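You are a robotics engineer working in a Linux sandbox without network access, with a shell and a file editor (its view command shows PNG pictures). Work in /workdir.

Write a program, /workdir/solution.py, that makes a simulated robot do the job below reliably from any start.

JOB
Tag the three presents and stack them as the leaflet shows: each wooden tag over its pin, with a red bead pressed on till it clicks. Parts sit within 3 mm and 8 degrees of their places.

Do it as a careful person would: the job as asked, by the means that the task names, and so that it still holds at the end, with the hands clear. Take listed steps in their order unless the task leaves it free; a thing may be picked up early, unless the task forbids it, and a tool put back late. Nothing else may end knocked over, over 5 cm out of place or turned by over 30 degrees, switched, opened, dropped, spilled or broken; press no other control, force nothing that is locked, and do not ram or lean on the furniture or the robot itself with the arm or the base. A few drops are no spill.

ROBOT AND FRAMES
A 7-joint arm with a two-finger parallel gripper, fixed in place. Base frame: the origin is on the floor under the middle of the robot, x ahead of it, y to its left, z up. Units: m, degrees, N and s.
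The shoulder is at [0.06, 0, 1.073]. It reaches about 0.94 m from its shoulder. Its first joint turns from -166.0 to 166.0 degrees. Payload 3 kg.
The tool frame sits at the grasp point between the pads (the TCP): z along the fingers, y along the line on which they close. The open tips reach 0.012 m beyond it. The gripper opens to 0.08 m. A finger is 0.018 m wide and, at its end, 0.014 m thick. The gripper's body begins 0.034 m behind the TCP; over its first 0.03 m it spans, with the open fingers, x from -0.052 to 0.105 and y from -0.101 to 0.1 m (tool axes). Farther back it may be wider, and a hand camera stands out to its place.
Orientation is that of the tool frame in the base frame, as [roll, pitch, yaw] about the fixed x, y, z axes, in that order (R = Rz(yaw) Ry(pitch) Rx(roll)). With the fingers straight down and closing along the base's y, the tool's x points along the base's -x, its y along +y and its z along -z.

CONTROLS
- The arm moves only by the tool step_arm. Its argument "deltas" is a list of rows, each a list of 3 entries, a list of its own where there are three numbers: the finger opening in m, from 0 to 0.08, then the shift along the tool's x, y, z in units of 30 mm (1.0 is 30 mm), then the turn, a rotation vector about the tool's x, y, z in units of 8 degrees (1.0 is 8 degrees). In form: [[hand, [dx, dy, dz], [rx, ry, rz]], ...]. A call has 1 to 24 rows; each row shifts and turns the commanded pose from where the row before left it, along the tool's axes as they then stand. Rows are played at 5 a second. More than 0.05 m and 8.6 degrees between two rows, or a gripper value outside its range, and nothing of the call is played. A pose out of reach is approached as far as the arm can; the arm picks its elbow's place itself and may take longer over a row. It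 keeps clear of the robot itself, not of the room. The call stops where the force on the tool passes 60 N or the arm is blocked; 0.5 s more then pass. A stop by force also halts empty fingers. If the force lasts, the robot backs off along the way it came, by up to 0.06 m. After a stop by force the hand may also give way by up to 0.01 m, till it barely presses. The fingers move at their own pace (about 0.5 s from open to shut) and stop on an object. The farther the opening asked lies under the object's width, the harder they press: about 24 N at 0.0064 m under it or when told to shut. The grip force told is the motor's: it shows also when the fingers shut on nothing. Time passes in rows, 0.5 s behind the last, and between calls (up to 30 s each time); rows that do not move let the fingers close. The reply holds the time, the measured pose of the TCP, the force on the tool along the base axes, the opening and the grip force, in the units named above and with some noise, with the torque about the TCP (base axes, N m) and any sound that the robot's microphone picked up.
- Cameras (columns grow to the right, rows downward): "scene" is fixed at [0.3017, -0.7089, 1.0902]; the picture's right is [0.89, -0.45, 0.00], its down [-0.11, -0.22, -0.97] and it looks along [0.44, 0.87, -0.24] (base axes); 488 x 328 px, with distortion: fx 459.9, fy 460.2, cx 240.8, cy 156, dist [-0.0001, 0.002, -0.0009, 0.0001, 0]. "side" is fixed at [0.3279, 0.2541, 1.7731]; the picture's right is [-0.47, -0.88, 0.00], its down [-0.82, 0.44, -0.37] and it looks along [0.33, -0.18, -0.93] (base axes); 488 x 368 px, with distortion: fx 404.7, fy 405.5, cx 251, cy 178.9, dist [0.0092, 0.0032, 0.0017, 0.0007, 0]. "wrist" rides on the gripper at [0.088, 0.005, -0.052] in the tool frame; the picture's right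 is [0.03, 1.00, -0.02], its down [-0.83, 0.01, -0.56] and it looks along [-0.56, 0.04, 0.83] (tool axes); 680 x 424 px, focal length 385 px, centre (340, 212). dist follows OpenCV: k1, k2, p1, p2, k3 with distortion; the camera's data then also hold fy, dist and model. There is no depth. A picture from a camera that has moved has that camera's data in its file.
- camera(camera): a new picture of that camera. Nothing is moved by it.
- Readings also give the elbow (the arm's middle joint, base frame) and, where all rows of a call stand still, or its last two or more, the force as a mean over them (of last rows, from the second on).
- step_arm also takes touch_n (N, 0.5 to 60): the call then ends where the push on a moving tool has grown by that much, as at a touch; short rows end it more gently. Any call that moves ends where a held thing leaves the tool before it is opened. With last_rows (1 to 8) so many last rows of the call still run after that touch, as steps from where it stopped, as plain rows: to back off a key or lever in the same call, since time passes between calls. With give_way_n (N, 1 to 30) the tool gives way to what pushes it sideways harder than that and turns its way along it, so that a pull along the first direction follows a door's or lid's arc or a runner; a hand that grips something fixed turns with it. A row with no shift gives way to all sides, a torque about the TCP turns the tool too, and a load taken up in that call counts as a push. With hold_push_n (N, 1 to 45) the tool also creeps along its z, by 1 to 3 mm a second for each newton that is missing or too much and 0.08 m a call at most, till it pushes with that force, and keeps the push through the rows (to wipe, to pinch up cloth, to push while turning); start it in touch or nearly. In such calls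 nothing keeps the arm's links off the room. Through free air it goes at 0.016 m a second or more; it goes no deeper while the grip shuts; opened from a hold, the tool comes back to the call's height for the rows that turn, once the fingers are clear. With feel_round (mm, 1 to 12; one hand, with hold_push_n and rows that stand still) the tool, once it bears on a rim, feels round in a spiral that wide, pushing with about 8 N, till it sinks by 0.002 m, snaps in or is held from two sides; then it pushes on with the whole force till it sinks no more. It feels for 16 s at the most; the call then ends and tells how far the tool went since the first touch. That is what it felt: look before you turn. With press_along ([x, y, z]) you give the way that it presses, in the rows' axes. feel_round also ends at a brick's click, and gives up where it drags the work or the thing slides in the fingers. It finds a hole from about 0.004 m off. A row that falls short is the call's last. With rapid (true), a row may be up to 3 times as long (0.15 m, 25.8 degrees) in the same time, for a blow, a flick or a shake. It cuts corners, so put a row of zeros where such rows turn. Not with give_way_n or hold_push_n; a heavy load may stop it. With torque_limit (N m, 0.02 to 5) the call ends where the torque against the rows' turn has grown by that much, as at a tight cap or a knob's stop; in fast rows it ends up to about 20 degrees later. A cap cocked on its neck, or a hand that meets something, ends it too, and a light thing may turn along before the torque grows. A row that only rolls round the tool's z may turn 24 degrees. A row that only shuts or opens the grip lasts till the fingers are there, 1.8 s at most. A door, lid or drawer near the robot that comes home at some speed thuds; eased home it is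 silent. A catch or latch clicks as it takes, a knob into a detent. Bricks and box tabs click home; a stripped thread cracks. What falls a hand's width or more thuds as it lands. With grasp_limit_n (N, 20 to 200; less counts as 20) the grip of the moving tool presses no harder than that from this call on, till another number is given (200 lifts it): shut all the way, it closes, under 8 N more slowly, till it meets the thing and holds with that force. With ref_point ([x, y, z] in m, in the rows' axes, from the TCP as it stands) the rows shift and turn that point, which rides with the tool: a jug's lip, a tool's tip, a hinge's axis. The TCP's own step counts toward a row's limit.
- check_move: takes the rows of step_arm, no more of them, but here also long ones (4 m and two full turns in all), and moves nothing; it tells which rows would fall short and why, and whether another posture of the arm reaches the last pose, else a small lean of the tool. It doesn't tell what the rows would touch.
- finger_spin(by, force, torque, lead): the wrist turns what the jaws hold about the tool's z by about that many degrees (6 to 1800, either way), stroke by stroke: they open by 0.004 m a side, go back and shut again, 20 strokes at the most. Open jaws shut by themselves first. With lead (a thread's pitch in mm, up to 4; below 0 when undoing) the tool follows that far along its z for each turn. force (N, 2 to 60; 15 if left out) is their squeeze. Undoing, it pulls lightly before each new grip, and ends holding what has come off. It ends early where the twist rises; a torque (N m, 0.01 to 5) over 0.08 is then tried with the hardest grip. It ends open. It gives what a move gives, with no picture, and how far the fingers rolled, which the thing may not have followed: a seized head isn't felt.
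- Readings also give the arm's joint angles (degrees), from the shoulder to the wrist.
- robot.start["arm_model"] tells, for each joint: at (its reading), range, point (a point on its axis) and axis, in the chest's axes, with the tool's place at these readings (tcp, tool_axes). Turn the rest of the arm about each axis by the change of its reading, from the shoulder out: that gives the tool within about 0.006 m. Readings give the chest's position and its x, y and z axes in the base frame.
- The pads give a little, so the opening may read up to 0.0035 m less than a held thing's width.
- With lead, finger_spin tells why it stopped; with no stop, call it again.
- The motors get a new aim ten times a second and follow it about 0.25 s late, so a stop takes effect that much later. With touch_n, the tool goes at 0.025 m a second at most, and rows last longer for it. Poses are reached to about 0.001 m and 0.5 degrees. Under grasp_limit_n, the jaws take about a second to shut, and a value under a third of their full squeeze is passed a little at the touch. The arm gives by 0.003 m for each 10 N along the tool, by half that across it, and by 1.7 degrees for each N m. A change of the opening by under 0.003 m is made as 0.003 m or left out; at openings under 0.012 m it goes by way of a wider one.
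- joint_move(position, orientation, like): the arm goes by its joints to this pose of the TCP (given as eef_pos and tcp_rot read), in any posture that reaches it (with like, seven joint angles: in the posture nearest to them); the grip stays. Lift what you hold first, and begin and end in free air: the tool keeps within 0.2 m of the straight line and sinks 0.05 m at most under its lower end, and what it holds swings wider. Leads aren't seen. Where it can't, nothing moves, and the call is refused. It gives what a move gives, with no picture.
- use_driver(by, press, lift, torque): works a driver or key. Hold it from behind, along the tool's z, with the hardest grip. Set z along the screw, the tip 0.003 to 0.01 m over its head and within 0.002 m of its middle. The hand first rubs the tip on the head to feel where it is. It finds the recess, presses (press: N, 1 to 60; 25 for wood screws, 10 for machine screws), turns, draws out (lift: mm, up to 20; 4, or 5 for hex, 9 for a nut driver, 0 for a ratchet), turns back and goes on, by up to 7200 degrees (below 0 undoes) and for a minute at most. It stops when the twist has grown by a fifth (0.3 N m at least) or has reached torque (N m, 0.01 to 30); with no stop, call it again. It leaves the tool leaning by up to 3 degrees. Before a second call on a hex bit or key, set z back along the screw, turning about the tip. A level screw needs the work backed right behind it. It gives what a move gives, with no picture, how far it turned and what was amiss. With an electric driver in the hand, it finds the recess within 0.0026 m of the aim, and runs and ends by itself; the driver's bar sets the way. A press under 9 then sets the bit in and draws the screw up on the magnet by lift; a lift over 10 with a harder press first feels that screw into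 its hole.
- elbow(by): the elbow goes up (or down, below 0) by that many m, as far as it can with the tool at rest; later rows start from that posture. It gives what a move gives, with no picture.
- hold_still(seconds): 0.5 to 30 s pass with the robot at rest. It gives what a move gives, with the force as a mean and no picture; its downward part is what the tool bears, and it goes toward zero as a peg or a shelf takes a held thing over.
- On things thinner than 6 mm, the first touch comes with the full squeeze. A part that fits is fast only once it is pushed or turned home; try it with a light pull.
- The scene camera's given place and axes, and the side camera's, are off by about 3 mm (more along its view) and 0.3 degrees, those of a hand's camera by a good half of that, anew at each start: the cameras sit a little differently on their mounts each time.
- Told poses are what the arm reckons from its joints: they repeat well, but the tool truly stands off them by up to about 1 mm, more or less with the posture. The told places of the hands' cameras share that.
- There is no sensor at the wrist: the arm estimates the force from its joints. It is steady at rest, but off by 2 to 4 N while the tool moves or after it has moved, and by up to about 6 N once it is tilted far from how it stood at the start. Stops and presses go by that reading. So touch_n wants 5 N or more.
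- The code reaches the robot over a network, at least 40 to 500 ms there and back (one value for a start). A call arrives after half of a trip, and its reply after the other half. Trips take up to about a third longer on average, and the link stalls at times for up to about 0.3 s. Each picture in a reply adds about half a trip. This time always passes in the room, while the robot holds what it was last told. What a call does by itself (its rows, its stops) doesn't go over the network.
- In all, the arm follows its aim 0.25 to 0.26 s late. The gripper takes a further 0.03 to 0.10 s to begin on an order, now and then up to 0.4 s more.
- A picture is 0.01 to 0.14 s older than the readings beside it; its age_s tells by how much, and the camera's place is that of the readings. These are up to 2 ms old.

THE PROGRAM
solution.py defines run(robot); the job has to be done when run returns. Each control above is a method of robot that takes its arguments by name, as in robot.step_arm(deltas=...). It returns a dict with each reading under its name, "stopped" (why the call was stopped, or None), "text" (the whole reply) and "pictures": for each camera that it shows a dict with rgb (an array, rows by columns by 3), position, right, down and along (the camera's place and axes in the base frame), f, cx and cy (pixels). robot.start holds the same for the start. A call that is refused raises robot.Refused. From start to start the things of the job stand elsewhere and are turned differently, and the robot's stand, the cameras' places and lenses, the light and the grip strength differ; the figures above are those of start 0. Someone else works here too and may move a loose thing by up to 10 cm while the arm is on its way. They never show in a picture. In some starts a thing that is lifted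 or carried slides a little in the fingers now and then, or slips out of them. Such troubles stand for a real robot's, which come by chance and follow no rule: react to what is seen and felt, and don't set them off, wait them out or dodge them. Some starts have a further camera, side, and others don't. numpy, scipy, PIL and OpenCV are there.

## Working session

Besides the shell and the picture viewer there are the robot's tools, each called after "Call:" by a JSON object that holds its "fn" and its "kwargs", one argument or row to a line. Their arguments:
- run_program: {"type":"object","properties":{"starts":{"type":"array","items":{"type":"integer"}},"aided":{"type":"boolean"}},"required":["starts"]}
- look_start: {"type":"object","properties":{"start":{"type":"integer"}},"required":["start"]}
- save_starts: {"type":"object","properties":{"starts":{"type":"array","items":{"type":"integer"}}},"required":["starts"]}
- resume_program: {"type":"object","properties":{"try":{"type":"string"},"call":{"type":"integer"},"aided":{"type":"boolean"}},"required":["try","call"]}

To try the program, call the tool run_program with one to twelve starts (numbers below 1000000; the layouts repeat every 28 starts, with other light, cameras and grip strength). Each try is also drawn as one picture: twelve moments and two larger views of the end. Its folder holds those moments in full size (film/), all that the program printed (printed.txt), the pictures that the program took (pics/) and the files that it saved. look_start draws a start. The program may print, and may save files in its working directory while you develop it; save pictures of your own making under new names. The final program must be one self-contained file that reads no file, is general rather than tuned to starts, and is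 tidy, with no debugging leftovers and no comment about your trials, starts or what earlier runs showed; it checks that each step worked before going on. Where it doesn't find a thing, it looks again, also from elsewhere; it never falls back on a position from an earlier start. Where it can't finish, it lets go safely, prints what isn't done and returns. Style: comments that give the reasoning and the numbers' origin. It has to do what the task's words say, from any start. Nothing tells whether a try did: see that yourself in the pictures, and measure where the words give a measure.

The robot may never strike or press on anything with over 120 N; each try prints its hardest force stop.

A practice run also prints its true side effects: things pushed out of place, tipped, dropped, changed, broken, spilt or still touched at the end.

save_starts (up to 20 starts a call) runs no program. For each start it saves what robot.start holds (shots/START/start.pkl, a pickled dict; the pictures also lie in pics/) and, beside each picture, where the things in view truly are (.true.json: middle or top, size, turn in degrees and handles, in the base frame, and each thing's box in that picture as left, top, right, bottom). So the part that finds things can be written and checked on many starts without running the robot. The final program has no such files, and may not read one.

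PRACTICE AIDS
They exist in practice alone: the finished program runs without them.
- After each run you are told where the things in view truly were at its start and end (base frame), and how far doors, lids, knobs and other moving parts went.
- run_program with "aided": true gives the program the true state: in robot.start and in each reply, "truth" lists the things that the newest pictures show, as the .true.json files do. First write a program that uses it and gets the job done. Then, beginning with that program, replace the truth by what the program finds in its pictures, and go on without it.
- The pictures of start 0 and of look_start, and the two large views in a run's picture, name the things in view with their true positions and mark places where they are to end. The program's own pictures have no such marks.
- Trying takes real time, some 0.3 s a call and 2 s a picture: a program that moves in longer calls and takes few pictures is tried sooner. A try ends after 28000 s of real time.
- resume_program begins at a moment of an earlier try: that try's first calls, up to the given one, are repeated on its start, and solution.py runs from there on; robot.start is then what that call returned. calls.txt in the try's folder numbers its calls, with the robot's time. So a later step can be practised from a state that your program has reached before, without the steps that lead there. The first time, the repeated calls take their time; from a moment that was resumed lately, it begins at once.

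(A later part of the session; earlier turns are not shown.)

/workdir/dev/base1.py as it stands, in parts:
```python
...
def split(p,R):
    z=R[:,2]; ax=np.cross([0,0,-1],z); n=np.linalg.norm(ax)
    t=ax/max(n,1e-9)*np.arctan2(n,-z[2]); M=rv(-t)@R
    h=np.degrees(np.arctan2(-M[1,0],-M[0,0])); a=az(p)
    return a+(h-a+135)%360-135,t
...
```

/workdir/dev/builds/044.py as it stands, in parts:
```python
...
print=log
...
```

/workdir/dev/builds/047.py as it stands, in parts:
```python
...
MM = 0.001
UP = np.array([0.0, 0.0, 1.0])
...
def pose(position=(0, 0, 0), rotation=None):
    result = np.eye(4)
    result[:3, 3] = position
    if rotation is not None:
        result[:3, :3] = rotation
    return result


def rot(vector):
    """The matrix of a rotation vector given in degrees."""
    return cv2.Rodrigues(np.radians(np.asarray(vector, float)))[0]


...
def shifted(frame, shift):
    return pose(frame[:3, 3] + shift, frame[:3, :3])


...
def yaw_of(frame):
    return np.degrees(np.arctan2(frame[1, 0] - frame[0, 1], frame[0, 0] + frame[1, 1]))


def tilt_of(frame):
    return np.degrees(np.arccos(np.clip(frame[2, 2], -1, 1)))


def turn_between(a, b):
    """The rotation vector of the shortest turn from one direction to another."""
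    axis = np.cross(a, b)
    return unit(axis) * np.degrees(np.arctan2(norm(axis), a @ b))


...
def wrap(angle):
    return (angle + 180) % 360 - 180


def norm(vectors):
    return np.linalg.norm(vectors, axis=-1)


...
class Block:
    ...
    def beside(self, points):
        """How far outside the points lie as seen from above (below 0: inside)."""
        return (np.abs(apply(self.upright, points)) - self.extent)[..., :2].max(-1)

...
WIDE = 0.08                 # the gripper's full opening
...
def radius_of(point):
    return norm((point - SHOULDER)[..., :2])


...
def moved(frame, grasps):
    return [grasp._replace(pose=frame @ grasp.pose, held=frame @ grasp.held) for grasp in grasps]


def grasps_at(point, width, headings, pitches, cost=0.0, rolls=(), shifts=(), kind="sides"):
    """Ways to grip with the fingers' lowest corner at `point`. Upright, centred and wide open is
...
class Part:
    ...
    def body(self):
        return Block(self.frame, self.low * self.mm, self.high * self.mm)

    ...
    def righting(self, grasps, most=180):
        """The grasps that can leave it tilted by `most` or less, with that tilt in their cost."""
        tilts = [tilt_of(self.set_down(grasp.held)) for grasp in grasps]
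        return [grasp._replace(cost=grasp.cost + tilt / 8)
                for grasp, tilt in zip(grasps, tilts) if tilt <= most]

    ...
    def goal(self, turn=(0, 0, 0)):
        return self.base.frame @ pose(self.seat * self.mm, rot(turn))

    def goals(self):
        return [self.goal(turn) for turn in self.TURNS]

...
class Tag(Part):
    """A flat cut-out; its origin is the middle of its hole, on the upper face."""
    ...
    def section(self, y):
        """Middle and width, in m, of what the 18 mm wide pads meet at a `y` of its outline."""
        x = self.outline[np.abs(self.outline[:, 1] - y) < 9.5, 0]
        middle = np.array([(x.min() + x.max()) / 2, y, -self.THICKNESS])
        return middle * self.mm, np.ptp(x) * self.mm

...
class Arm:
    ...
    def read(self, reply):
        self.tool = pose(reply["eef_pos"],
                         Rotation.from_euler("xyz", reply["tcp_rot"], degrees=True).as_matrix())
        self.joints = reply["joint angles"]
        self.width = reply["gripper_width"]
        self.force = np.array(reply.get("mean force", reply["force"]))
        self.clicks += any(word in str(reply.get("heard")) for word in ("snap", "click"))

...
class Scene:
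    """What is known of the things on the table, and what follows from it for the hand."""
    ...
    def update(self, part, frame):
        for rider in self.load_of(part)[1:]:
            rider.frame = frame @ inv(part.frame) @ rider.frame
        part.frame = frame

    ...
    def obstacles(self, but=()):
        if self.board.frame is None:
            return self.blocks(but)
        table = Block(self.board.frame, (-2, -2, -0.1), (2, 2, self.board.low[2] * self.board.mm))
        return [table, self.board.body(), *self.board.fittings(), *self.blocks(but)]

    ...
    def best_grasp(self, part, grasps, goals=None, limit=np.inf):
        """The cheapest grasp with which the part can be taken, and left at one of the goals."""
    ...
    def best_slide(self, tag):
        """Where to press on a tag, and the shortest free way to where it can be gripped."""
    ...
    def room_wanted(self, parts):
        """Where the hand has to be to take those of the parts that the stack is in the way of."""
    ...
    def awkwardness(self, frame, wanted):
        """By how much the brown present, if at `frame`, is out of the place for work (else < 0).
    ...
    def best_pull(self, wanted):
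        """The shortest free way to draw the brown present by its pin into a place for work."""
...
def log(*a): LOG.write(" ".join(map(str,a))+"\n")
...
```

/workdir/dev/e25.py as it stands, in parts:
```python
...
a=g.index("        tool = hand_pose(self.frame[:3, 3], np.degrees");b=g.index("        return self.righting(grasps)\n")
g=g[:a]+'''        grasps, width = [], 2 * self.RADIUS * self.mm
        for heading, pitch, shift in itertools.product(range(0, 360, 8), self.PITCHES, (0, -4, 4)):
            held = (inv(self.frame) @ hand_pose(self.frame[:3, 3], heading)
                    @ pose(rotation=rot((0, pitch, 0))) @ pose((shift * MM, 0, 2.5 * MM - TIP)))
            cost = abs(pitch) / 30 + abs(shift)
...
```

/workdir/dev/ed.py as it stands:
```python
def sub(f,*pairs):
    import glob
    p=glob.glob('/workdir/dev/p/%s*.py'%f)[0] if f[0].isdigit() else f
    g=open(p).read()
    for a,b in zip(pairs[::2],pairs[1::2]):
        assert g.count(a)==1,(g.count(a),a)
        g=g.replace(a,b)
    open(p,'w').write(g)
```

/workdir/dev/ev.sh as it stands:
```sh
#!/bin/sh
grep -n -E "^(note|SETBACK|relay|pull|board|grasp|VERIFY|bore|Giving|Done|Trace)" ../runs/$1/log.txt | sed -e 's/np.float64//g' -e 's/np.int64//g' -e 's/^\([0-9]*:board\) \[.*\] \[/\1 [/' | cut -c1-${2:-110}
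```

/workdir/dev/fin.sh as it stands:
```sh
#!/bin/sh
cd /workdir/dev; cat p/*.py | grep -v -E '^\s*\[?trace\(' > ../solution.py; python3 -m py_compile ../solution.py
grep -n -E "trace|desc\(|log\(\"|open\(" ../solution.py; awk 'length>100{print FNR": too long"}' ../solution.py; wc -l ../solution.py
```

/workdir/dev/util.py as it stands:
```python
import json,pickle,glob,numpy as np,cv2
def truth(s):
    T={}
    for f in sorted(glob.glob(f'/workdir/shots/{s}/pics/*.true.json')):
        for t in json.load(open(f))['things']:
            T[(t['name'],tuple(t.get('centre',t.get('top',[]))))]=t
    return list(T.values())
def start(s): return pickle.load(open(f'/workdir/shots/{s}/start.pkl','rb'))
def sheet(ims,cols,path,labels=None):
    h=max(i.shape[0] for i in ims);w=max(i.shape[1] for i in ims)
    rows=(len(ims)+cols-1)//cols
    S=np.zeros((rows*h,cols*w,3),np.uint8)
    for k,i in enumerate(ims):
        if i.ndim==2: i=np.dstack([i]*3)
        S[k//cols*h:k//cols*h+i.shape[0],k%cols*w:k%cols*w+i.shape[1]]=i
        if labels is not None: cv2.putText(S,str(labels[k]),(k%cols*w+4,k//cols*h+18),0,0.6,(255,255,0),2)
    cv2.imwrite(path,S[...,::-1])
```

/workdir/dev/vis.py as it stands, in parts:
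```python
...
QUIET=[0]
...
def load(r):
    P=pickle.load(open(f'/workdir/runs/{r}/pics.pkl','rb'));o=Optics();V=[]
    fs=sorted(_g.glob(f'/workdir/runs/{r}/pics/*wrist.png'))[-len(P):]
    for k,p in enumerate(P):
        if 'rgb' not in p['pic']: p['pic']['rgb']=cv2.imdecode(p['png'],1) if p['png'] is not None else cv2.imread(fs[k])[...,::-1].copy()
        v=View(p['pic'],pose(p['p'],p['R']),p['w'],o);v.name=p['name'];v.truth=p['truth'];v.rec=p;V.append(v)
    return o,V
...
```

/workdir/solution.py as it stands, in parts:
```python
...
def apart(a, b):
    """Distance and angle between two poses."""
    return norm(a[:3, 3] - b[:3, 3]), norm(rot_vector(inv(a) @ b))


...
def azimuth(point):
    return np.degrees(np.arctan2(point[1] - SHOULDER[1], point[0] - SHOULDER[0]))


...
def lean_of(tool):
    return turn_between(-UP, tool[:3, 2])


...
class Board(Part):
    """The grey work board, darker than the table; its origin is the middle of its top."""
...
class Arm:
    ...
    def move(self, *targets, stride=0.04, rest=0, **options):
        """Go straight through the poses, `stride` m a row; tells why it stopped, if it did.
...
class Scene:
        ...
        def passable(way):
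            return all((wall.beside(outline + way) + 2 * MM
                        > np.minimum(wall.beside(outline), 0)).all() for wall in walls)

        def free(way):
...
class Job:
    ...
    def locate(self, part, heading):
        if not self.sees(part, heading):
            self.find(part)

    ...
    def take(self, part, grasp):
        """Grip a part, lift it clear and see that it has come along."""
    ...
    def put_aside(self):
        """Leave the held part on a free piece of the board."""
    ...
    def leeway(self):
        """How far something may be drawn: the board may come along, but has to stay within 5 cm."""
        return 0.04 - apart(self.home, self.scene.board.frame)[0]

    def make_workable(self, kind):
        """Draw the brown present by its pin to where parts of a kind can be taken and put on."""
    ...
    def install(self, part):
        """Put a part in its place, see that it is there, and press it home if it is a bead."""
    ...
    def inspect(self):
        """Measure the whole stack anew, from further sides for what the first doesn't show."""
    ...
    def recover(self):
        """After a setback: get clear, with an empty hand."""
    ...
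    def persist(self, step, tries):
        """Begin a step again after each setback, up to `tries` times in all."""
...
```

View /workdir/v/a.png

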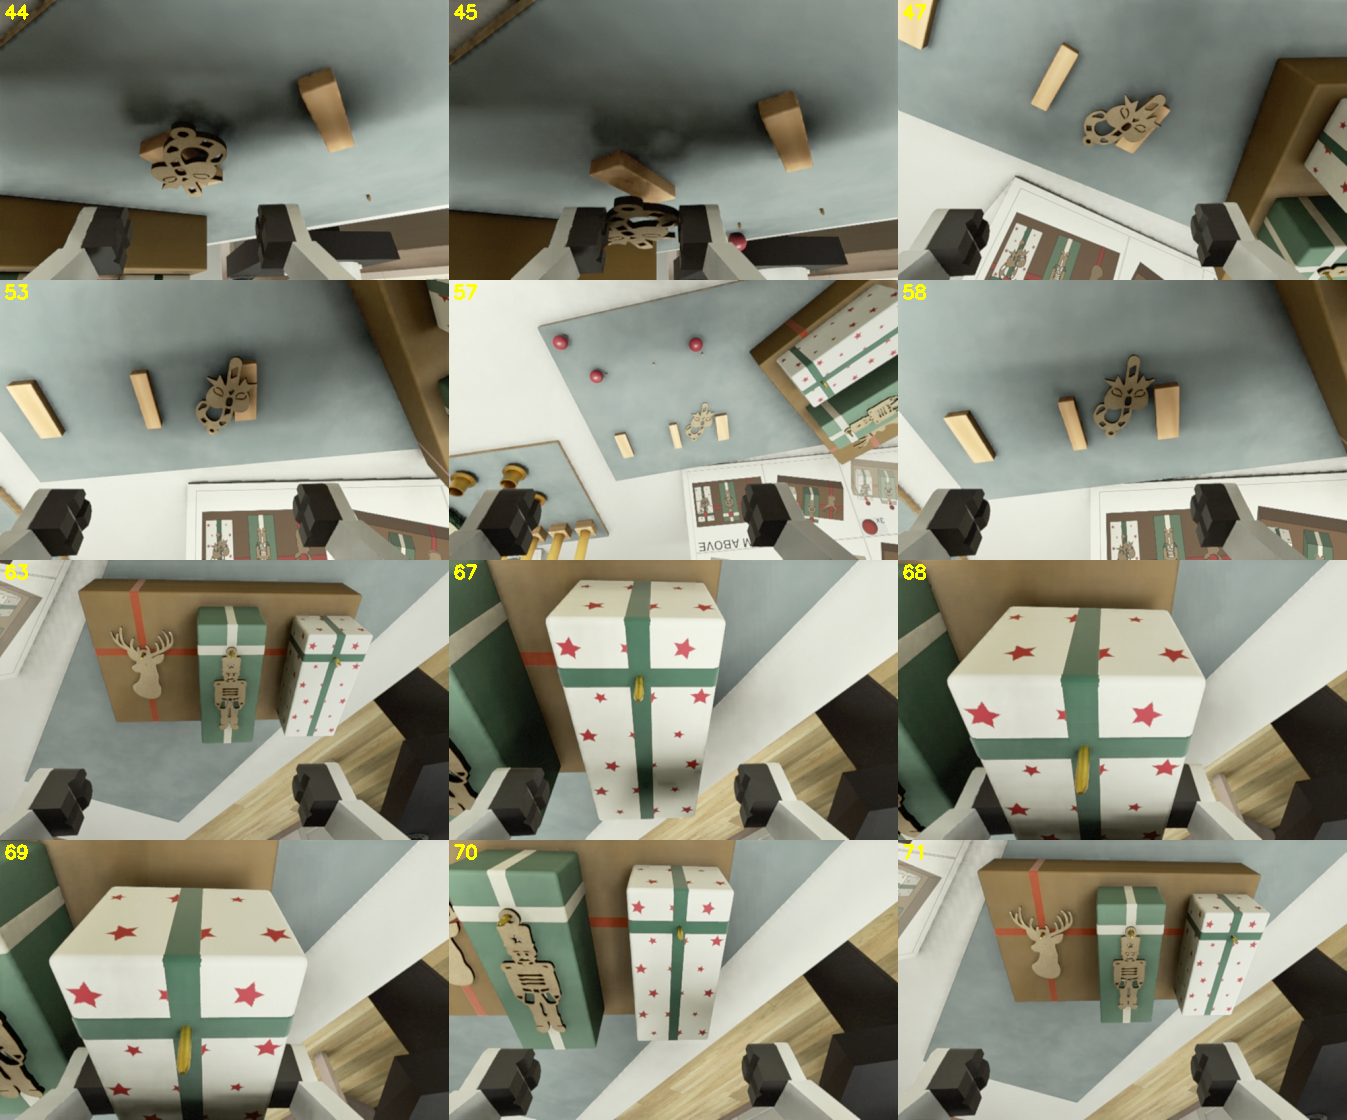

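```bash
cd /workdir/dev; cat mc3.py; echo ------; cat slides.py; echo ------; cat drop_stat.py; python3 slides.py 2>&1 | tail -40 | cut -c1-150
```

```text
from vis import *
import sys
QUIET[0]=1
SC=pickle.load(open('scenes.pkl','rb'));rng=np.random.default_rng(0)
for idx in eval(sys.argv[1]):
  n=0;bad=[];ok=[]
  for s in SC:
    S=Scene();S.board.frame=s['board'];S.board.mm=s['mm']
    for part,(f,pl) in zip(S.parts,s['state']): part.frame=f;part.mm=s['mm']
    p=S.parts[idx];f0=p.frame
    for q in S.parts[1:idx]: q.frame=q.goal();q.placed=True
    if idx>2: S.update(S.brown,shifted(S.brown.frame,-UP))
    for k in range(int(sys.argv[2])):
        p.frame=shifted(level_pose(f0[:3,3],yaw_of(f0)),rot(UP*rng.uniform(0,360))@(rng.uniform(.05,.1),0,0))
        pts=p.body().surface(.01)
        if any(b.beside(pts).min()<0 and b.top>.5 for b in S.blocks([p])+S.board.fittings()): continue
        n+=1
        on=S.board.body().beside(p.middle())<0
        p.frame[2,3]=S.board.frame[2,3]-p.low[2]*p.mm-(0 if on else .0086)
        r=radius_of(p.middle())
        if r<(.7 if idx==0 else .8): continue
        if idx==0:
            w=np.zeros((0,3));g=S.awkwardness(p.frame,w)<0 or S.best_grasp(p,p.pin_grasps())
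        else: g=S.best_grasp(p,p.relay_grasps()) or S.best_grasp(p,p.grasps(),p.goals() if idx<3 else None) or (hasattr(p,'touches') and S.best_slide(p))
        (ok if g else bad).append(round(r*1e3)*(1 if on else -1))
  print(p.name,n,'bad',len(bad),sorted(bad,key=abs)[:30],'ok max',sorted(ok,key=abs)[-3:])
------
import glob,re,sys,numpy as np
for f in sorted(glob.glob(f'/workdir/runs/{sys.argv[1]}*/log.txt')):
    L=open(f).read().splitlines();out=[];name=None;n=0
    for l in L:
        m=re.match(r'\s+#(\d+) ',l)
        if m: n=m.group(1)
        if l.startswith('grasp'): name=l.split()[1];first=True
        if 'left the tool' in l: out.append(f'#{n} {name} LEFT')
        if l.startswith('hold change'):
            v=[float(x) for x in re.findall(r'-?\d+\.?\d*',l)]
            if np.linalg.norm(v[:3])>(3.5 if first else 1.6) or (name!='red' and (v[4]>2.5 or (not first and abs(v[3])>1.5))): out.append(f"#{n} {name}{'*'*first} {v}")
            first=False
    if out: print(f[14:-8],' | '.join(out))
------
WHICH=range(1,9);SHARE=(0,.9);SEED=0
def _work(s):
    s.persist(s.survey,tries=3);names=dict(zip(s.scene.parts,['big brown','slim green','starry','reindeer','nutcracker','candy']+['red bead']*3))
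    for part in s.undone():
        try: s.install(part);continue
        except Setback as e: log('SETBACK',e);s.recover()
        at=part.middle();best=None
        for turn in (0,90,180,-90):
            spot=np.r_[at[:2],s.scene.board.frame[2,3]+.02]
            s.look_at(spot,.33,azimuth(spot)+turn)
            T=[t for t in PICS[-1]['truth'] if t['name'].startswith(names[part]) and all(norm(b.middle()-t['centre'])>.005 for b in s.scene.beads if b is not part)]
            if T: best=min(T,key=lambda t:norm(t['centre']-at));break
        if not best: log('note LOST',part.name);continue
        c=np.array(best['centre']);b=s.scene.brown
        log('note LANDED',part.name,'tilt',best['tilt'],'from',np.int32(apply(inv(b.frame),at)*1e3),'to',np.int32(apply(inv(b.frame),c)*1e3),'pic',len(PICS))
        if best['tilt']>8:
            for turn in (0,90,180,-90): s.look_at(c,.13 if isinstance(part,Bead) else .3,azimuth(c)+turn)
            if isinstance(part,Present): return
            part.frame=shifted(part.frame,c-at);continue
        try: s.persist(s.install,part,tries=2)
        except Setback:
            if isinstance(part,Present): return
Job.work=_work
Traceback (most recent call last):
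  File "/workdir/dev/slides.py", line 2, in <module>
    for f in sorted(glob.glob(f'/workdir/runs/{sys.argv[1]}*/log.txt')):
                                               ~~~~~~~~^^^
IndexError: list index out of range
```

```bash
cd /workdir/dev; cat > ns.py <<'EOF'
import glob,re,numpy as np
for f in sorted(glob.glob('/workdir/runs/0[1-4]*/log.txt')):
    L=open(f).read().splitlines();g=None
    for i,l in enumerate(L):
        if l.startswith(('grasp','relay')): g=i
        if l.startswith('SETBACK') and 'slipped out' in l and g and not any('DROP' in k or 'FLIP' in k for k in L[g:i]):
            S=[re.match(r'\s+#(\d+) (\S+) step_ n=(\d+) (\{.*?\})? *\[ *(\S+) +(\S+) +([\d.]+) *\] F.* w (\S+)(.*)',k) for k in L[g:i]];S=[m for m in S if m]
            P=np.array([[float(m[j]) for j in (5,6,7,2,8)] for m in S]);j=[k for k,m in enumerate(S) if 'left the' in m[9]]
            j=j[0] if j else len(S)-1;a=[k for k in range(1,j+1) if P[k,4]<P[k-1,4]-5 and np.linalg.norm(P[k,:3]-P[k-1,:3])<4];a=a[0] if a else 0
            nxt=[k for k in L[i+1:] if k.startswith(('grasp','relay','note slide','SETBACK','VERIFY'))];n=[x for x,k in enumerate(nxt) if k.startswith('VERIFY')]
            print(f[14:-8].replace('_start',':'),L[g].split()[1][:5],'dt %.0f xy %.0f dz %.0f'%(P[j,3]-P[a,3],np.linalg.norm(P[j,:2]-P[a,:2]),P[j,2]-P[a,2]),'|',' '.join(k[0]+('-' if 'None' in k else '')+(k.split()[-1][:3] if k[0]=='r' else '') for k in nxt[:(n[0] if n else 6)][:8]))
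EOF
python3 ns.py
```

```text
014:8 starr dt 3 xy 1 dz 20 | 
015:5 reind dt 7 xy 159 dz 55 | g S g
015:8 starr dt 3 xy 74 dz 116 | g
017:16 green dt 4 xy 163 dz 54 | g
017:5 green dt 3 xy 119 dz 67 | g
018:10 candy dt 4 xy 117 dz 105 | S S S S S
018:16 candy dt 5 xy 63 dz 56 | g
019:12 green dt 3 xy 0 dz 27 | g
020:42 starr dt 4 xy 114 dz 98 | 
021:200 starr dt 1 xy 0 dz 20 | g S g
021:203 starr dt 2 xy 1 dz 19 | g
023:212 starr dt 4 xy 23 dz 32 | g
023:212 red dt 6 xy 71 dz 17 | g r0.0 r0.2 r0.2 r0.3 g S g
023:215 red dt 8 xy 400 dz 69 | g r0.0 r0.1 r0.1 r0.1 g
031:216 candy dt 1 xy 1 dz 19 | g- r180 S g- r180 S
031:216 candy dt 1 xy 0 dz 19 | g- r180 S g- r180 S
031:216 candy dt 1 xy 1 dz 19 | g- r180 S g- r-180 n
031:216 candy dt 1 xy 1 dz 18 | g- r180 S g- r180 S
034:212 nutcr dt 12 xy 164 dz 90 | g
035:224 green dt 2 xy 1 dz 21 | g
035:224 nutcr dt 3 xy 55 dz 41 | g- r-21. n g
035:230 green dt 3 xy 1 dz 53 | g
035:232 starr dt 3 xy 1 dz 22 | g
035:233 starr dt 3 xy 149 dz 42 | g S g
035:233 starr dt 2 xy 0 dz 20 | g
037:225 starr dt 3 xy 0 dz 25 | g
037:232 starr dt 3 xy 75 dz 116 | g
039:230 green dt 3 xy 0 dz 53 | g
039:230 starr dt 4 xy 191 dz 61 | g
039:230 candy dt 6 xy 17 dz 100 | g
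042:210 green dt 3 xy 0 dz 22 | g S g
042:210 green dt 3 xy 99 dz 55 | g
042:224 green dt 3 xy 42 dz 33 | g
043:228 reind dt 2 xy 0 dz 18 | g- r0.0 g
044:228 candy dt 5 xy 1 dz 20 | g- r180 g
```

```bash
cd /workdir/dev; cat > pin.py <<'EOF'
from vis import *
def pinches(tag,tol=.8,near=3,far=12):
    found=[]
    for heading in range(0,180,5):
        along,across,_=(tag.points@rot(UP*heading)).T
        for s in np.arange(along.min()+2,along.max()-2,1.5):
            a,b=(across[np.abs(along-s)<r] for r in (near,far))
            flare=max(b.max()-a.max(),a.min()-b.min())
            c=across[np.abs(along-s)<1]
            if flare<tol and 5<np.ptp(b)<70: found.append((np.ptp(b)-np.ptp(c),heading,rot(UP*heading)@(s,(b.max()+b.min())/2,-tag.THICKNESS),np.ptp(b)))
    keep=[]
    for f in sorted(found,key=lambda f:f[0]):
        if all(abs(wrap(2*(f[1]-k[1])))>30 or norm(f[2]-k[2])>6 for k in keep): keep.append(f)
    return keep
if __name__=='__main__':
    S=Scene();ims=[]
    for t in S.tags:
        im=np.full((620,450,3),255,np.uint8);tp=lambda p:tuple(np.int32((p[0]*5+225,-p[1]*5+150)))
        for p in t.points: cv2.circle(im,tp(p),1,(0,0,0),-1)
        t0=time.time();P=pinches(t);print(t.name,len(P),time.time()-t0,[(round(f,1),h,int(w)) for f,h,p,w in P])
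        for k,(f,h,p,w) in enumerate(P):
            R=rot(UP*h);col=tuple(int(x) for x in cv2.cvtColor(np.uint8([[[k*37%180,255,200]]]),cv2.COLOR_HSV2RGB)[0,0])
            cv2.line(im,tp(p-R[:,1]*w/2),tp(p+R[:,1]*w/2),col,1)
            for s in (-1,1): cv2.line(im,tp(p+s*R[:,1]*w/2-R[:,0]*9),tp(p+s*R[:,1]*w/2+R[:,0]*9),col,2)
        ims.append(im)
    sheet(ims,3,'../v/a.png')
EOF
python3 pin.py | sed -e 's/np.float64//g'
```

```text
reindeer tag 13 0.028341054916381836 [((0.0), 50, 15), ((0.0), 55, 52), ((0.0), 65, 29), ((0.0), 90, 29), ((0.1), 85, 56), ((1.0), 30, 17), ((1.3), 130, 57), ((1.7), 45, 28), ((1.8), 140, 17), ((2.3), 105, 53), ((3.0), 55, 15), ((3.3), 85, 26), ((9.3), 125, 16)]
nutcracker tag 10 0.026331663131713867 [((0.0), 85, 18), ((0.0), 90, 28), ((0.0), 90, 15), ((0.2), 90, 27), ((0.6), 90, 15), ((1.0), 90, 27), ((1.2), 90, 28), ((2.2), 125, 36), ((2.3), 55, 37), ((6.0), 25, 60)]
candy cane tag 12 0.023122549057006836 [((0.0), 65, 38), ((0.0), 165, 64), ((0.0), 75, 28), ((0.1), 105, 34), ((0.7), 95, 29), ((0.8), 145, 59), ((1.0), 100, 8), ((2.1), 35, 45), ((2.4), 120, 46), ((2.4), 75, 28), ((4.7), 85, 36), ((15.3), 75, 24)]
```

View /workdir/v/a.png

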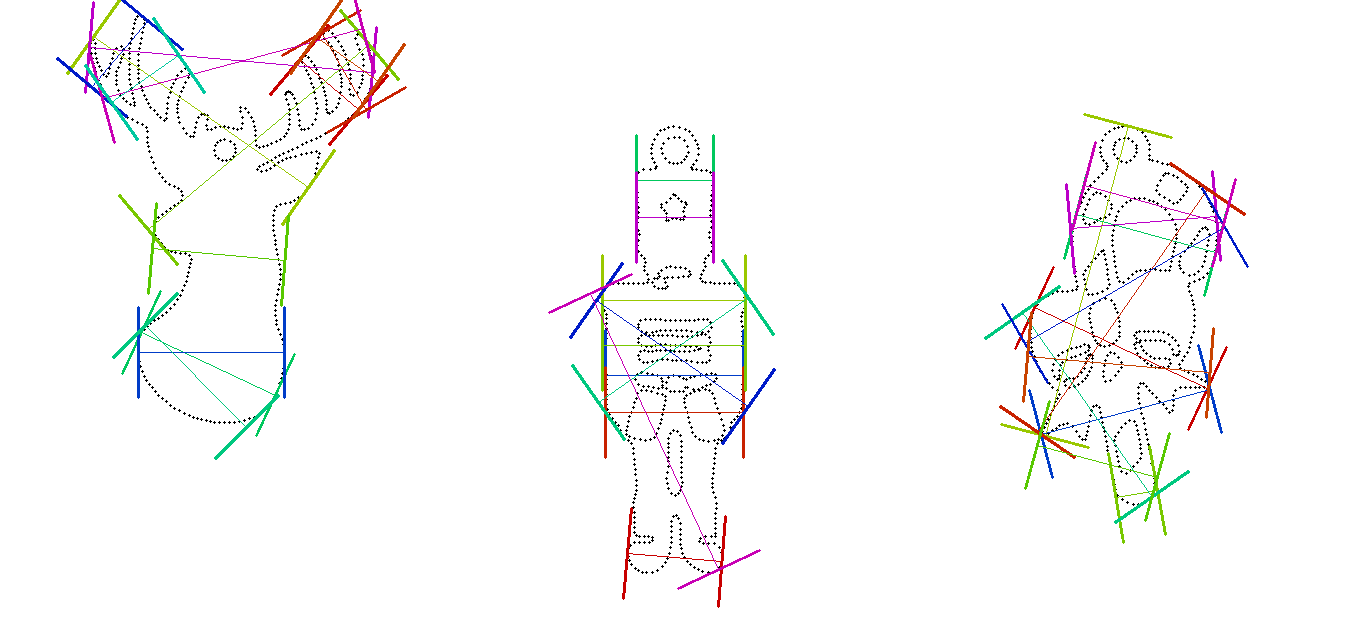

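```bash
cd /workdir/dev; cat > /tmp/e.py <<'EOF'
import sys; sys.path.insert(0,'/workdir/dev')
from ed import sub
sub('30','''    def relay_grasps(self):
        # A tag that lies on its face is taken by one end and stood on the other, past the
        # upright, so that it falls on its back.
        grasps, face_down = [], tilt_of(self.frame) > 90
        for rank, (point, width) in enumerate(map(self.section, self.handles)):
            handle = pose(point + UP * self.THICKNESS * self.mm * face_down,
                          rot((0, 180 * face_down, 0)))
            grasps += moved(handle, grasps_at(UP * 0.6 * MM, width, (-90, 90), (10, 15),
                                              3 + rank / 3, shifts=(4,), kind="flat"))
        return self.righting(grasps, 83)
''','''    def pinches(self):
        """Cost, middle, width and heading of all the ways in which the pads meet its outline with
        their middles, and so right across from each other."""
        found = []
        for heading in range(0, 180, 5):
            along, across, _ = (self.points @ rot(UP * heading)).T
            for place in np.arange(along.min() + 2, along.max() - 2, 1.5):
                line, middle, pad = (across[np.abs(along - place) < half] for half in (1, 3, 12))
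                if np.ptp(pad) - np.ptp(middle) < 1 and 6 < np.ptp(pad) < 68:
                    point = (place, (pad.min() + pad.max()) / 2, -self.THICKNESS)
                    found.append((3 + (np.ptp(pad) - np.ptp(line)) / 2,
                                  rot(UP * heading) @ point * self.mm, np.ptp(pad) * self.mm, heading))
        distinct = []
        for pinch in sorted(found, key=lambda pinch: pinch[0]):
            if all(norm(pinch[1] - point) > 6 * MM or 15 < abs(pinch[3] - heading) < 165
                   for _, point, _, heading in distinct):
                distinct.append(pinch)
        return distinct

    def relay_grasps(self):
        # A tag that lies on its face is taken by one end and stood on the other, past the
        # upright, so that it falls on its back.
        grasps, face_down = [], tilt_of(self.frame) > 90
        handles = [(rank / 3, *self.section(y), 90) for rank, y in enumerate(self.handles)]
        for cost, point, width, heading in handles + self.pinches():
            spot = pose(point + UP * self.THICKNESS * self.mm * face_down,
                        rot(UP * heading) @ rot((180 * face_down, 0, 0)))
            grasps += moved(spot, grasps_at(UP * 0.6 * MM, width, (0, 180), (10, 15), 3 + cost,
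                                            shifts=(4,), kind="flat"))
        return self.righting([grasp for grasp in grasps if grasp.opening <= WIDE], 83)
''')
EOF
python3 /tmp/e.py
cat > mc4.py <<'EOF'
from vis import *
import sys
from scipy.optimize import linprog
QUIET[0]=1
SC=pickle.load(open('scenes.pkl','rb'));rng=np.random.default_rng(int(sys.argv[1]))
def land(S,p,c,yaw,down):
    R=rot(UP*yaw)@rot((0,180*down,0));com=p.points.mean(0);q=((p.points-com)*p.mm)@R.T;q[:,2]=0
    h=np.max([np.where(b.beside(q+c)<0,b.top,0) for b in S.obstacles([p])],0)
    r=linprog([0,0,1],A_ub=-np.c_[q[:,:2],np.ones(len(q))],b_ub=-h,bounds=[(-.5,.5),(-.5,.5),(None,None)])
    a,b,z=r.x
    if z>S.board.frame[2,3]+.0085 or max(abs(a),abs(b))>.49: return None
    R=rot(turn_between(UP,np.array([-a,-b,1])))@R
    return pose((*c[:2],z),R)@pose(-(com-UP*p.THICKNESS*(not down))*p.mm)
C=collections.Counter();T0=time.time();bad=[]
_pin=Tag.pinches
while time.time()-T0<float(sys.argv[2]):
    k=rng.integers(len(SC));s=SC[k];idx=rng.integers(3,6)
    S=Scene();S.board.frame=S.home=s['board'];S.board.mm=s['mm']
    for part,(f,pl) in zip(S.parts,s['state']): part.frame=f;part.mm=s['mm']
    for q in S.parts[1:3]: q.frame=q.goal();q.placed=True
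    if 'pulled' not in s:
        w=S.room_wanted(S.tags);s['pulled']=S.brown.frame if S.awkwardness(S.brown.frame,w)<0 else shifted(S.brown.frame,S.best_pull(w))
    S.update(S.brown,s['pulled'])
    for q in S.parts[3:idx]: q.frame=q.goal();q.placed=True
    p=S.parts[idx];c=p.middle()+(p.goal()[:3,3]-p.middle())*rng.uniform(0,1)**2*.7+rng.normal(0,.015,3)
    down=rng.uniform()<.15;f=land(S,p,c,yaw_of(p.frame)+rng.normal(0,50),down)
    if f is None: continue
    p.frame=f;key=('down' if down else 'up',('tilt' if 3<tilt_of(f)<177 else 'flat'))
    if S.best_grasp(p,p.grasps(),p.goals()): r='direct'
    else:
        Tag.pinches=lambda s:[]
        g=S.best_grasp(p,p.relay_grasps());Tag.pinches=_pin
        r='relay' if g else 'pinch' if S.best_grasp(p,p.relay_grasps()) else 'slide' if S.best_slide(p) else 'none'
    C[key+(r,)]+=1
    if r in('slide','none'): bad.append((k,idx,f,s['pulled'],r));print(r,p.name[:4],key,'r %.0f'%(radius_of(p.middle())*1e3),'brown %.0f'%(S.brown.body().beside(p.middle())*1e3),'t %.0f'%tilt_of(f),end=' | ')
print();print(sorted(C.items()));pickle.dump(bad,open(f'/tmp/bad{sys.argv[1]}.pkl','wb'))
EOF
(timeout 560 python3 mc4.py 0 300 > /tmp/a0 2>&1 & timeout 560 python3 mc4.py 1 300 > /tmp/a1 2>&1; wait); cat /tmp/a0 /tmp/a1 | tr -d "'()," | cut -c1-3000
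```

```text
none nutc up flat r 761 brown 24 t 0 | slide nutc up tilt r 707 brown 49 t 23 | slide nutc up tilt r 723 brown 208 t 23 | none nutc down flat r 749 brown 201 t 180 | slide nutc up tilt r 681 brown 81 t 17 | slide nutc up flat r 764 brown 81 t 0 | none nutc down flat r 718 brown 20 t 180 | slide cand up tilt r 717 brown 169 t 24 | slide nutc up flat r 717 brown 25 t 0 | slide nutc up tilt r 788 brown 125 t 21 | 
[down flat none 2 down flat pinch 5 down flat relay 2 down tilt pinch 8 down tilt relay 5 up flat direct 24 up flat none 1 up flat pinch 21 up flat relay 4 up flat slide 2 up tilt direct 29 up tilt pinch 20 up tilt relay 2 up tilt slide 5]
slide nutc up tilt r 685 brown 152 t 22 | slide nutc up flat r 708 brown 101 t 0 | slide nutc up tilt r 640 brown 25 t 23 | slide nutc up tilt r 712 brown 157 t 20 | slide rein up tilt r 831 brown 235 t 12 | slide rein up tilt r 825 brown 255 t 12 | none rein up tilt r 839 brown 322 t 14 | 
[down flat pinch 6 down flat relay 5 down tilt pinch 8 down tilt relay 2 up flat direct 33 up flat pinch 25 up flat relay 4 up flat slide 1 up tilt direct 38 up tilt none 1 up tilt pinch 25 up tilt relay 2 up tilt slide 5]
```

```bash
cd /workdir/dev; cat > /tmp/e.py <<'EOF'
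import sys; sys.path.insert(0,'/workdir/dev')
from ed import sub
sub('30','''    def righting(self, grasps, most=180):
        """The grasps that can leave it tilted by `most` or less, with that tilt in their cost."""
        tilts = [tilt_of(self.set_down(grasp.held)) for grasp in grasps]
        return [grasp._replace(cost=grasp.cost + tilt / 8)
                for grasp, tilt in zip(grasps, tilts) if tilt <= most]
''','''    def righting(self, grasps):
        """The grasps, with the tilt at which they would leave it in their cost."""
        return [grasp._replace(cost=grasp.cost + tilt_of(self.set_down(grasp.held)) / 8)
                for grasp in grasps if grasp.opening <= WIDE]
''','''                    point = (place, (pad.min() + pad.max()) / 2, -self.THICKNESS)
                    found.append((3 + (np.ptp(pad) - np.ptp(line)) / 2,
                                  rot(UP * heading) @ point * self.mm, np.ptp(pad) * self.mm, heading))
''','''                    point = (place, (pad.min() + pad.max()) / 2, -self.THICKNESS)
                    found.append((3 + (width - np.ptp(line)) / 2,
                                  rot(UP * heading) @ point * self.mm, width * self.mm, heading))
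''','''                if np.ptp(pad) - np.ptp(middle) < 1 and 6 < np.ptp(pad) < 68:
''','''                width = np.ptp(pad)
                if width > 6 and width - np.ptp(middle) < 1:
''','''        # A tag that lies on its face is taken by one end and stood on the other, past the
        # upright, so that it falls on its back.
        grasps, face_down''','''        grasps, face_down''','''        return self.righting([grasp for grasp in grasps if grasp.opening <= WIDE], 83)
''','''        return self.righting(grasps)

    def set_down(self, held):
        # A tag that lies on its face is taken by one end and stood on the other, past the
        # upright, so that it falls on its back. Held otherwise, it stays on its face for now.
        tilt = super().set_down(held)
        return tilt if tilt_of(tilt) < 83 else super().set_down(self.flip() @ held) @ self.flip()

    def flip(self):
        return pose(-UP * self.THICKNESS * self.mm, rot((0, 180, 0)))
''','self.frame = self.frame @ pose(-UP * self.THICKNESS * self.mm, rot((0, 180, 0)))','self.frame = self.frame @ self.flip()')
sub('60','''        self.board = Board()
''','''        self.board = Board()
        self.home = None            # where the board lay at first
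''','''    def best_slide(self, tag):
''','''    def within_leeway(self, way):
        """How much of a way something may be drawn: the board may come along, but has to stay
        within 5 cm of where it lay."""
        off = (self.board.frame - self.home)[:3, 3]
        return way * max(share for share in np.linspace(0, 1, 21)
                         if norm(off + share * way) <= max(0.04, norm(off)))

    def best_slide(self, tag):
''','''            if all(passable(way * k / 4) for k in range(1, 5)) and free(way) and free(0.7 * way):
                touch = self.best_grasp(tag, touches, [shifted(frame, way)])
                if touch:
                    return frame @ touch.pose, way
''','''            if all(passable(way * k / 4) for k in range(1, 5)) and free(way) and free(0.7 * way):
                touch = self.best_grasp(tag, touches, [shifted(frame, way)])
                if touch and norm(self.within_leeway(way)) > 15 * MM:
                    return frame @ touch.pose, self.within_leeway(way)
''','''                on_board = part.middle()[2] < self.board.frame[2, 3] + 4 * MM
                if (free and (hampered is None or hampered.cost > free.cost + 4)
                        and not (isinstance(part, Tag) and on_board and self.best_slide(part))):
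''','''                if (free and (hampered is None or hampered.cost > free.cost + 4)
                        and not self.can_be_fetched(part)):
''','''    def room_wanted(self, parts):
''','''    def can_be_fetched(self, part):
        """Whether it is a tag that is off its block and can be got out into the open."""
        return (isinstance(part, Tag) and part.middle()[2] < self.board.frame[2, 3] + 7 * MM
                and (self.best_grasp(part, part.relay_grasps()) or self.best_slide(part)))

    def room_wanted(self, parts):
''')
sub('70','''        self.home = None        # where the board lay at first
''','','self.home = board.frame','scene.home = board.frame',
'''    def leeway(self):
        """How far something may be drawn: the board may come along, but has to stay within 5 cm."""
        return 0.04 - apart(self.home, self.scene.board.frame)[0]

''','','''            if grasp is None or min(norm(pull), self.leeway()) < 8 * MM:
''','''            leeway = norm(scene.within_leeway(pull))
            if grasp is None or leeway < 8 * MM:
''','''            arm.move(shifted(arm.aim, pull / np.ceil(norm(pull) / self.leeway())), stride=5 * MM,
                     touch_n=15)
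''','''            stages = np.ceil(norm(pull) / leeway - 0.01)
            arm.move(shifted(arm.aim, pull / stages), stride=5 * MM, touch_n=15)
''','isinstance(part, Tag) and self.leeway() > 8 * MM and self.scene','isinstance(part, Tag) and self.scene',
'''        arm.move(shifted(start, way * min(1, self.leeway() / norm(way))), stride=4 * MM,
                 hold_push_n=5)
''','''        arm.move(shifted(start, way), stride=4 * MM, hold_push_n=5)
''')
EOF
python3 /tmp/e.py; ./fin.sh; python3 lint.py
cat > pch.py <<'EOF'

print=log
def _work(s):
    s.persist(s.survey,tries=3);S=s.scene;rng=np.random.default_rng(int(S.brown.mm*1e9))
    for p in S.presents[1:]: s.persist(lambda:(s.inspect(),s.install(p)),tries=4)
    for tag in S.tags:
        def first():
            s.inspect();s.make_workable('tag');s.locate(tag,azimuth(tag.middle()));g=S.best_grasp(tag,tag.grasps())
            if g: s.take(tag,g);s.put_aside()
        s.persist(first,tries=3);H=tag.handles
        for k,P in enumerate(Tag.pinches(tag)):
            if P[3]==90 and any(abs(P[1][1]/tag.mm-y)<4 for y in H): continue
            tag.handles=();tag.pinches=lambda:[P];G=tag.relay_grasps();tag.handles=H;del tag.pinches
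            if rng.uniform()<.4: G=[g for g in G if norm(lean_of(g.held))>12]
            try:
                s.locate(tag,azimuth(tag.middle()));g=S.best_grasp(tag,G)
                if g is None: log('note PINCH',tag.name[:4],k,P[3],int(P[2]/tag.mm),'none');continue
                head=f'note PINCH {tag.name[:4]} {k} {P[3]} {int(P[2]/tag.mm)} L{norm(lean_of(g.held)):.0f}'
                s.take(tag,g);d=apart(g.held,s.hold);s.put_aside();log(head,'ok %.0f/%.0f'%(d[0]*1e3,d[1]))
            except Setback as e: log(head,'FAIL',e);s.recover();s.fallen=None
        s.persist(lambda:(s.inspect(),s.install(tag)),tries=4)
Job.work=_work
EOF
cat p/*.py dbg.py pch.py > ../solution.py; cp ../solution.py builds/048.py; timeout 100 python3 mc4.py 2 40 | tail -1 | tr -d "'(),"
```

```text
2107 ../solution.py
unused local likeness {'profile'}
never read []
[down tilt pinch 1 down tilt relay 1 up flat direct 3 up flat pinch 3 up tilt direct 5 up tilt pinch 1 up tilt relay 1]
```

```bash
cd /workdir/dev; cmp ../solution.py builds/048.py && python3 -m py_compile ../solution.py && echo ready; ls -d ../runs/04[7-9]*
```

```text
ready
../runs/047_start234
../runs/047_start239
../runs/047_start243
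../runs/047_start245
```

Call:
{"fn": "run_program", "kwargs": {
  "starts": [234,236,238,228],
  "aided": true
}}

```text
start 234: the program ran to its end; ended at 1170 s after 684 calls; force stops 0; side effects: none; picture: runs/048_start234/film.png
truly, at the start (base frame, m): big brown present middle [0.476, 0.52, 0.78], turned -105.0 degrees; slim green present middle [0.248, 0.655, 0.78], turned 166.0 degrees; starry present middle [0.25, 0.786, 0.78], turned -40.0 degrees; reindeer tag middle [0.723, 0.293, 0.761], turned -75.0 degrees; nutcracker tag middle [0.671, 0.354, 0.761], turned 151.0 degrees; candy cane tag middle [0.624, 0.407, 0.761], turned -82.0 degrees; red bead middle [0.642, 0.227, 0.759], turned 35.0 degrees; red bead middle [0.497, 0.302, 0.759], turned -10.0 degrees; red bead middle [0.621, 0.173, 0.759], turned 159.0 degrees; tagging board middle [0.462, 0.5, 0.751], turned -49.0 degrees
truly, at the end (base frame, m): big brown present middle [0.476, 0.523, 0.78], turned -105.0 degrees; slim green present middle [0.48, 0.529, 0.824], turned -107.0 degrees; starry present middle [0.453, 0.438, 0.824], turned -106.0 degrees; reindeer tag middle [0.5, 0.595, 0.797], turned -106.0 degrees; nutcracker tag middle [0.484, 0.528, 0.842], turned -107.0 degrees; candy cane tag middle [0.457, 0.437, 0.842], turned -106.0 degrees; red bead middle [0.637, 0.23, 0.759], turned 34.0 degrees; red bead middle [0.494, 0.306, 0.759], turned -11.0 degrees; red bead middle [0.615, 0.176, 0.759], turned 158.0 degrees; tagging board middle [0.46, 0.508, 0.751], turned -50.0 degrees; tagging leaflet middle [0.702, 0.661, 0.875], turned -55.0 degrees

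start 236: the program ran to its end; ended at 835 s after 542 calls; force stops 0; side effects: none; picture: runs/048_start236/film.png
truly, at the start (base frame, m): big brown present middle [0.519, 0.48, 0.774], turned 46.0 degrees; slim green present middle [0.47, 0.66, 0.774], turned -2.0 degrees; starry present middle [0.35, 0.737, 0.774], turned 80.0 degrees; reindeer tag middle [0.775, 0.232, 0.756], turned 126.0 degrees; nutcracker tag middle [0.725, 0.3, 0.756], turned 112.0 degrees; candy cane tag middle [0.674, 0.352, 0.756], turned 128.0 degrees; red bead middle [0.722, 0.16, 0.755], turned 98.0 degrees; red bead middle [0.668, 0.185, 0.755], turned 139.0 degrees; red bead middle [0.562, 0.222, 0.755], turned -100.0 degrees; tagging board middle [0.532, 0.449, 0.747], turned -52.0 degrees
truly, at the end (base frame, m): big brown present middle [0.52, 0.481, 0.774], turned 46.0 degrees; slim green present middle [0.522, 0.483, 0.817], turned 45.0 degrees; starry present middle [0.58, 0.542, 0.817], turned 45.0 degrees; reindeer tag middle [0.466, 0.432, 0.791], turned 46.0 degrees; nutcracker tag middle [0.519, 0.486, 0.834], turned 45.0 degrees; candy cane tag middle [0.577, 0.544, 0.834], turned 45.0 degrees; red bead middle [0.723, 0.16, 0.755], turned 98.0 degrees; red bead middle [0.668, 0.186, 0.755], turned 139.0 degrees; red bead middle [0.563, 0.222, 0.755], turned -100.0 degrees; tagging board middle [0.533, 0.45, 0.747], turned -52.0 degrees; tagging leaflet middle [0.766, 0.684, 0.871], turned -37.0 degrees

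start 238: the program ran to its end; ended at 1172 s after 694 calls; force stops 0; side effects: none; picture: runs/048_start238/film.png
truly, at the start (base frame, m): big brown present middle [0.308, 0.618, 0.785], turned -118.0 degrees; slim green present middle [0.145, 0.757, 0.785], turned 172.0 degrees; starry present middle [0.038, 0.786, 0.785], turned 147.0 degrees; reindeer tag middle [0.63, 0.513, 0.766], turned 155.0 degrees; nutcracker tag middle [0.554, 0.555, 0.766], turned 171.0 degrees; candy cane tag middle [0.482, 0.594, 0.766], turned 137.0 degrees; red bead middle [0.557, 0.407, 0.765], turned 137.0 degrees; red bead middle [0.473, 0.433, 0.765], turned 145.0 degrees; red bead middle [0.457, 0.506, 0.765], turned 60.0 degrees
truly, at the end (base frame, m): big brown present middle [0.307, 0.621, 0.785], turned -118.0 degrees; slim green present middle [0.306, 0.62, 0.829], turned -118.0 degrees; starry present middle [0.266, 0.543, 0.829], turned -118.0 degrees; reindeer tag middle [0.346, 0.685, 0.802], turned -118.0 degrees; nutcracker tag middle [0.31, 0.618, 0.847], turned -118.0 degrees; candy cane tag middle [0.269, 0.542, 0.847], turned -118.0 degrees; red bead middle [0.555, 0.409, 0.765], turned 136.0 degrees; red bead middle [0.471, 0.436, 0.765], turned 145.0 degrees; red bead middle [0.456, 0.508, 0.765], turned 59.0 degrees; tagging board middle [0.308, 0.637, 0.756], turned -32.0 degrees; tagging leaflet middle [0.368, 0.956, 0.881], turned -29.0 degrees

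start 228: the program ran to its end; ended at 979 s after 622 calls; force stops 0; side effects: none; picture: runs/048_start228/film.png
truly, at the start (base frame, m): big brown present middle [0.473, 0.604, 0.78], turned 165.0 degrees; slim green present middle [0.309, 0.665, 0.78], turned 163.0 degrees; starry present middle [0.207, 0.83, 0.78], turned 75.0 degrees; reindeer tag middle [0.738, 0.442, 0.762], turned -47.0 degrees; nutcracker tag middle [0.672, 0.486, 0.762], turned -19.0 degrees; candy cane tag middle [0.616, 0.518, 0.762], turned 142.0 degrees; red bead middle [0.677, 0.314, 0.761], turned -110.0 degrees; red bead middle [0.551, 0.365, 0.761], turned 20.0 degrees; red bead middle [0.578, 0.378, 0.761], turned 58.0 degrees
truly, at the end (base frame, m): big brown present middle [0.443, 0.621, 0.78], turned 166.0 degrees; slim green present middle [0.44, 0.622, 0.822], turned 165.0 degrees; starry present middle [0.363, 0.642, 0.822], turned 166.0 degrees; reindeer tag middle [0.511, 0.6, 0.797], turned 165.0 degrees; nutcracker tag middle [0.439, 0.618, 0.838], turned 165.0 degrees; candy cane tag middle [0.362, 0.639, 0.838], turned 166.0 degrees; red bead middle [0.677, 0.314, 0.761], turned -110.0 degrees; red bead middle [0.551, 0.365, 0.761], turned 20.0 degrees; red bead middle [0.578, 0.378, 0.761], turned 58.0 degrees; tagging board middle [0.447, 0.555, 0.753], turned -32.0 degrees; tagging leaflet middle [0.633, 0.803, 0.878], turned -41.0 degrees
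```

```bash
cd /workdir/dev; cat > pq.py <<'EOF'
import glob,sys,collections
R=collections.defaultdict(list)
for f in sorted(glob.glob(f'/workdir/runs/{sys.argv[1]}_*/log.txt')):
    F=''
    for n,l in enumerate(open(f)):
        if 'passed its limit' in l: F='!F'
        if l.startswith('note PINCH'):
            w=l.split();R[(w[2],int(w[3]),w[4],w[5])].append(' '.join(w[6:9] if 'FAIL' not in l else w[6:8]+[f[-11:-8]+':'+str(n+1)]+w[9:12]+w[-2:])+F);F=''
        if l.startswith(('Giving','Trace')): print(f,n,l)
for k in sorted(R): print(*k,':',' | '.join(R[k]))
EOF
python3 pq.py 048
```

```text
cand 0 0 75 : L15 ok 1/0 | none | none | none
cand 1 65 38 : L15 FAIL 228:872 candy cane tag the fingers | L15 ok 1/1 | none | L15 ok 1/1
cand 2 165 64 : L15 ok 1/0 | L15 ok 1/0 | L0 ok 2/4 | L0 ok 1/1
cand 3 75 28 : L15 ok 0/1 | L0 ok 1/0 | none | L0 ok 1/1
cand 4 105 34 : L0 ok 1/1 | L15 ok 1/1 | L0 ok 1/0 | L0 ok 1/1
cand 5 95 29 : L15 ok 1/2 | L0 ok 1/1 | none | L15 ok 1/1
cand 6 145 59 : L15 FAIL 228:991 candy cane tag the fingers | L0 ok 1/0 | L0 ok 1/0 | L0 ok 1/0
cand 7 100 8 : L0 ok 1/0 | L0 ok 1/2 | none | L0 ok 1/1
cand 8 85 36 : L0 ok 2/16 | L15 FAIL 234:1235 candy cane tag the fingers | none | L0 ok 1/1
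cand 9 35 45 : none | L15 FAIL 234:1259 candy cane tag the fingers | L0 ok 1/3 | L15 FAIL 238:1216 candy cane tag the fingers
cand 10 75 24 : L15 FAIL 228:1067 candy cane tag the fingers | L0 ok 1/0 | none | L0 ok 1/1
nutc 0 5 89 : none | none | none | none
nutc 1 85 18 : L15 ok 1/1 | L0 ok 1/1 | none | L15 ok 1/0
nutc 3 90 15 : L0 ok 1/0 | L0 ok 0/0 | L15 ok 0/1 | L0 ok 0/0
nutc 4 175 89 : none | none | none | none
nutc 7 90 27 : L15 ok 1/0 | L0 ok 1/0 | L0 ok 0/0 | L15 ok 1/0
nutc 8 125 36 : L0 FAIL 228:649 nutcracker tag slipped the fingers | L0 ok 1/0 | L0 ok 0/0 | L15 ok 1/0
nutc 9 55 37 : L15 FAIL 228:678 nutcracker tag slipped the fingers | L15 FAIL 234:782 nutcracker tag slipped the fingers | none | L15 FAIL 238:766 nutcracker tag slipped the fingers
nutc 10 25 60 : L0 ok 1/0 | L15 FAIL 234:814 nutcracker tag slipped the fingers | L15 FAIL 236:661 nutcracker tag slipped the fingers | L0 ok 1/1
rein 0 50 15 : L15 ok 1/6 | L0 ok 1/1 | L15 ok 1/1 | L15 ok 0/4
rein 1 55 52 : L15 ok 1/1 | L15 ok 1/0 | none | L15 ok 1/0
rein 2 65 29 : L0 ok 1/1 | L0 ok 1/1 | L0 ok 0/0 | L0 ok 1/0
rein 4 155 83 : none | none | none | none
rein 5 85 56 : none | L15 ok 1/1 | none | L0 ok 1/1
rein 6 15 83 : none | none | none | none
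rein 7 30 17 : L0 FAIL 228:374 reindeer tag slipped the fingers | L0 ok 2/0 | L15 FAIL 236:274 reindeer tag slipped the fingers | L15 FAIL 238:313 reindeer tag slipped the fingers
rein 8 130 57 : none | L0 ok 1/0 | L0 ok 0/0 | L0 ok 1/0
rein 9 45 28 : none | L0 ok 1/0 | none | L0 ok 1/1
rein 10 105 53 : none | L15 FAIL 234:403 reindeer tag slipped the fingers | L15 FAIL 236:329 reindeer tag slipped the fingers | L0 ok 0/0
rein 11 140 17 : none | L15 FAIL 234:429 reindeer tag slipped the fingers | L0 FAIL 236:350 reindeer tag slipped the fingers | L15 FAIL 238:420 reindeer tag slipped the fingers
rein 12 80 27 : none | L0 ok 1/2 | L0 ok 1/3 | L0 ok 1/3
rein 13 125 16 : none
rein 13 150 83 : none
rein 13 95 29 : L15 ok 1/0 | L15 ok 2/9
rein 14 125 16 : L0 ok 0/0
rein 14 150 83 : none | none
rein 14 25 82 : none
rein 15 125 16 : L0 ok 1/0 | L15 FAIL 238:516 reindeer tag slipped the fingers
rein 15 25 82 : none
rein 16 25 82 : none | none
```

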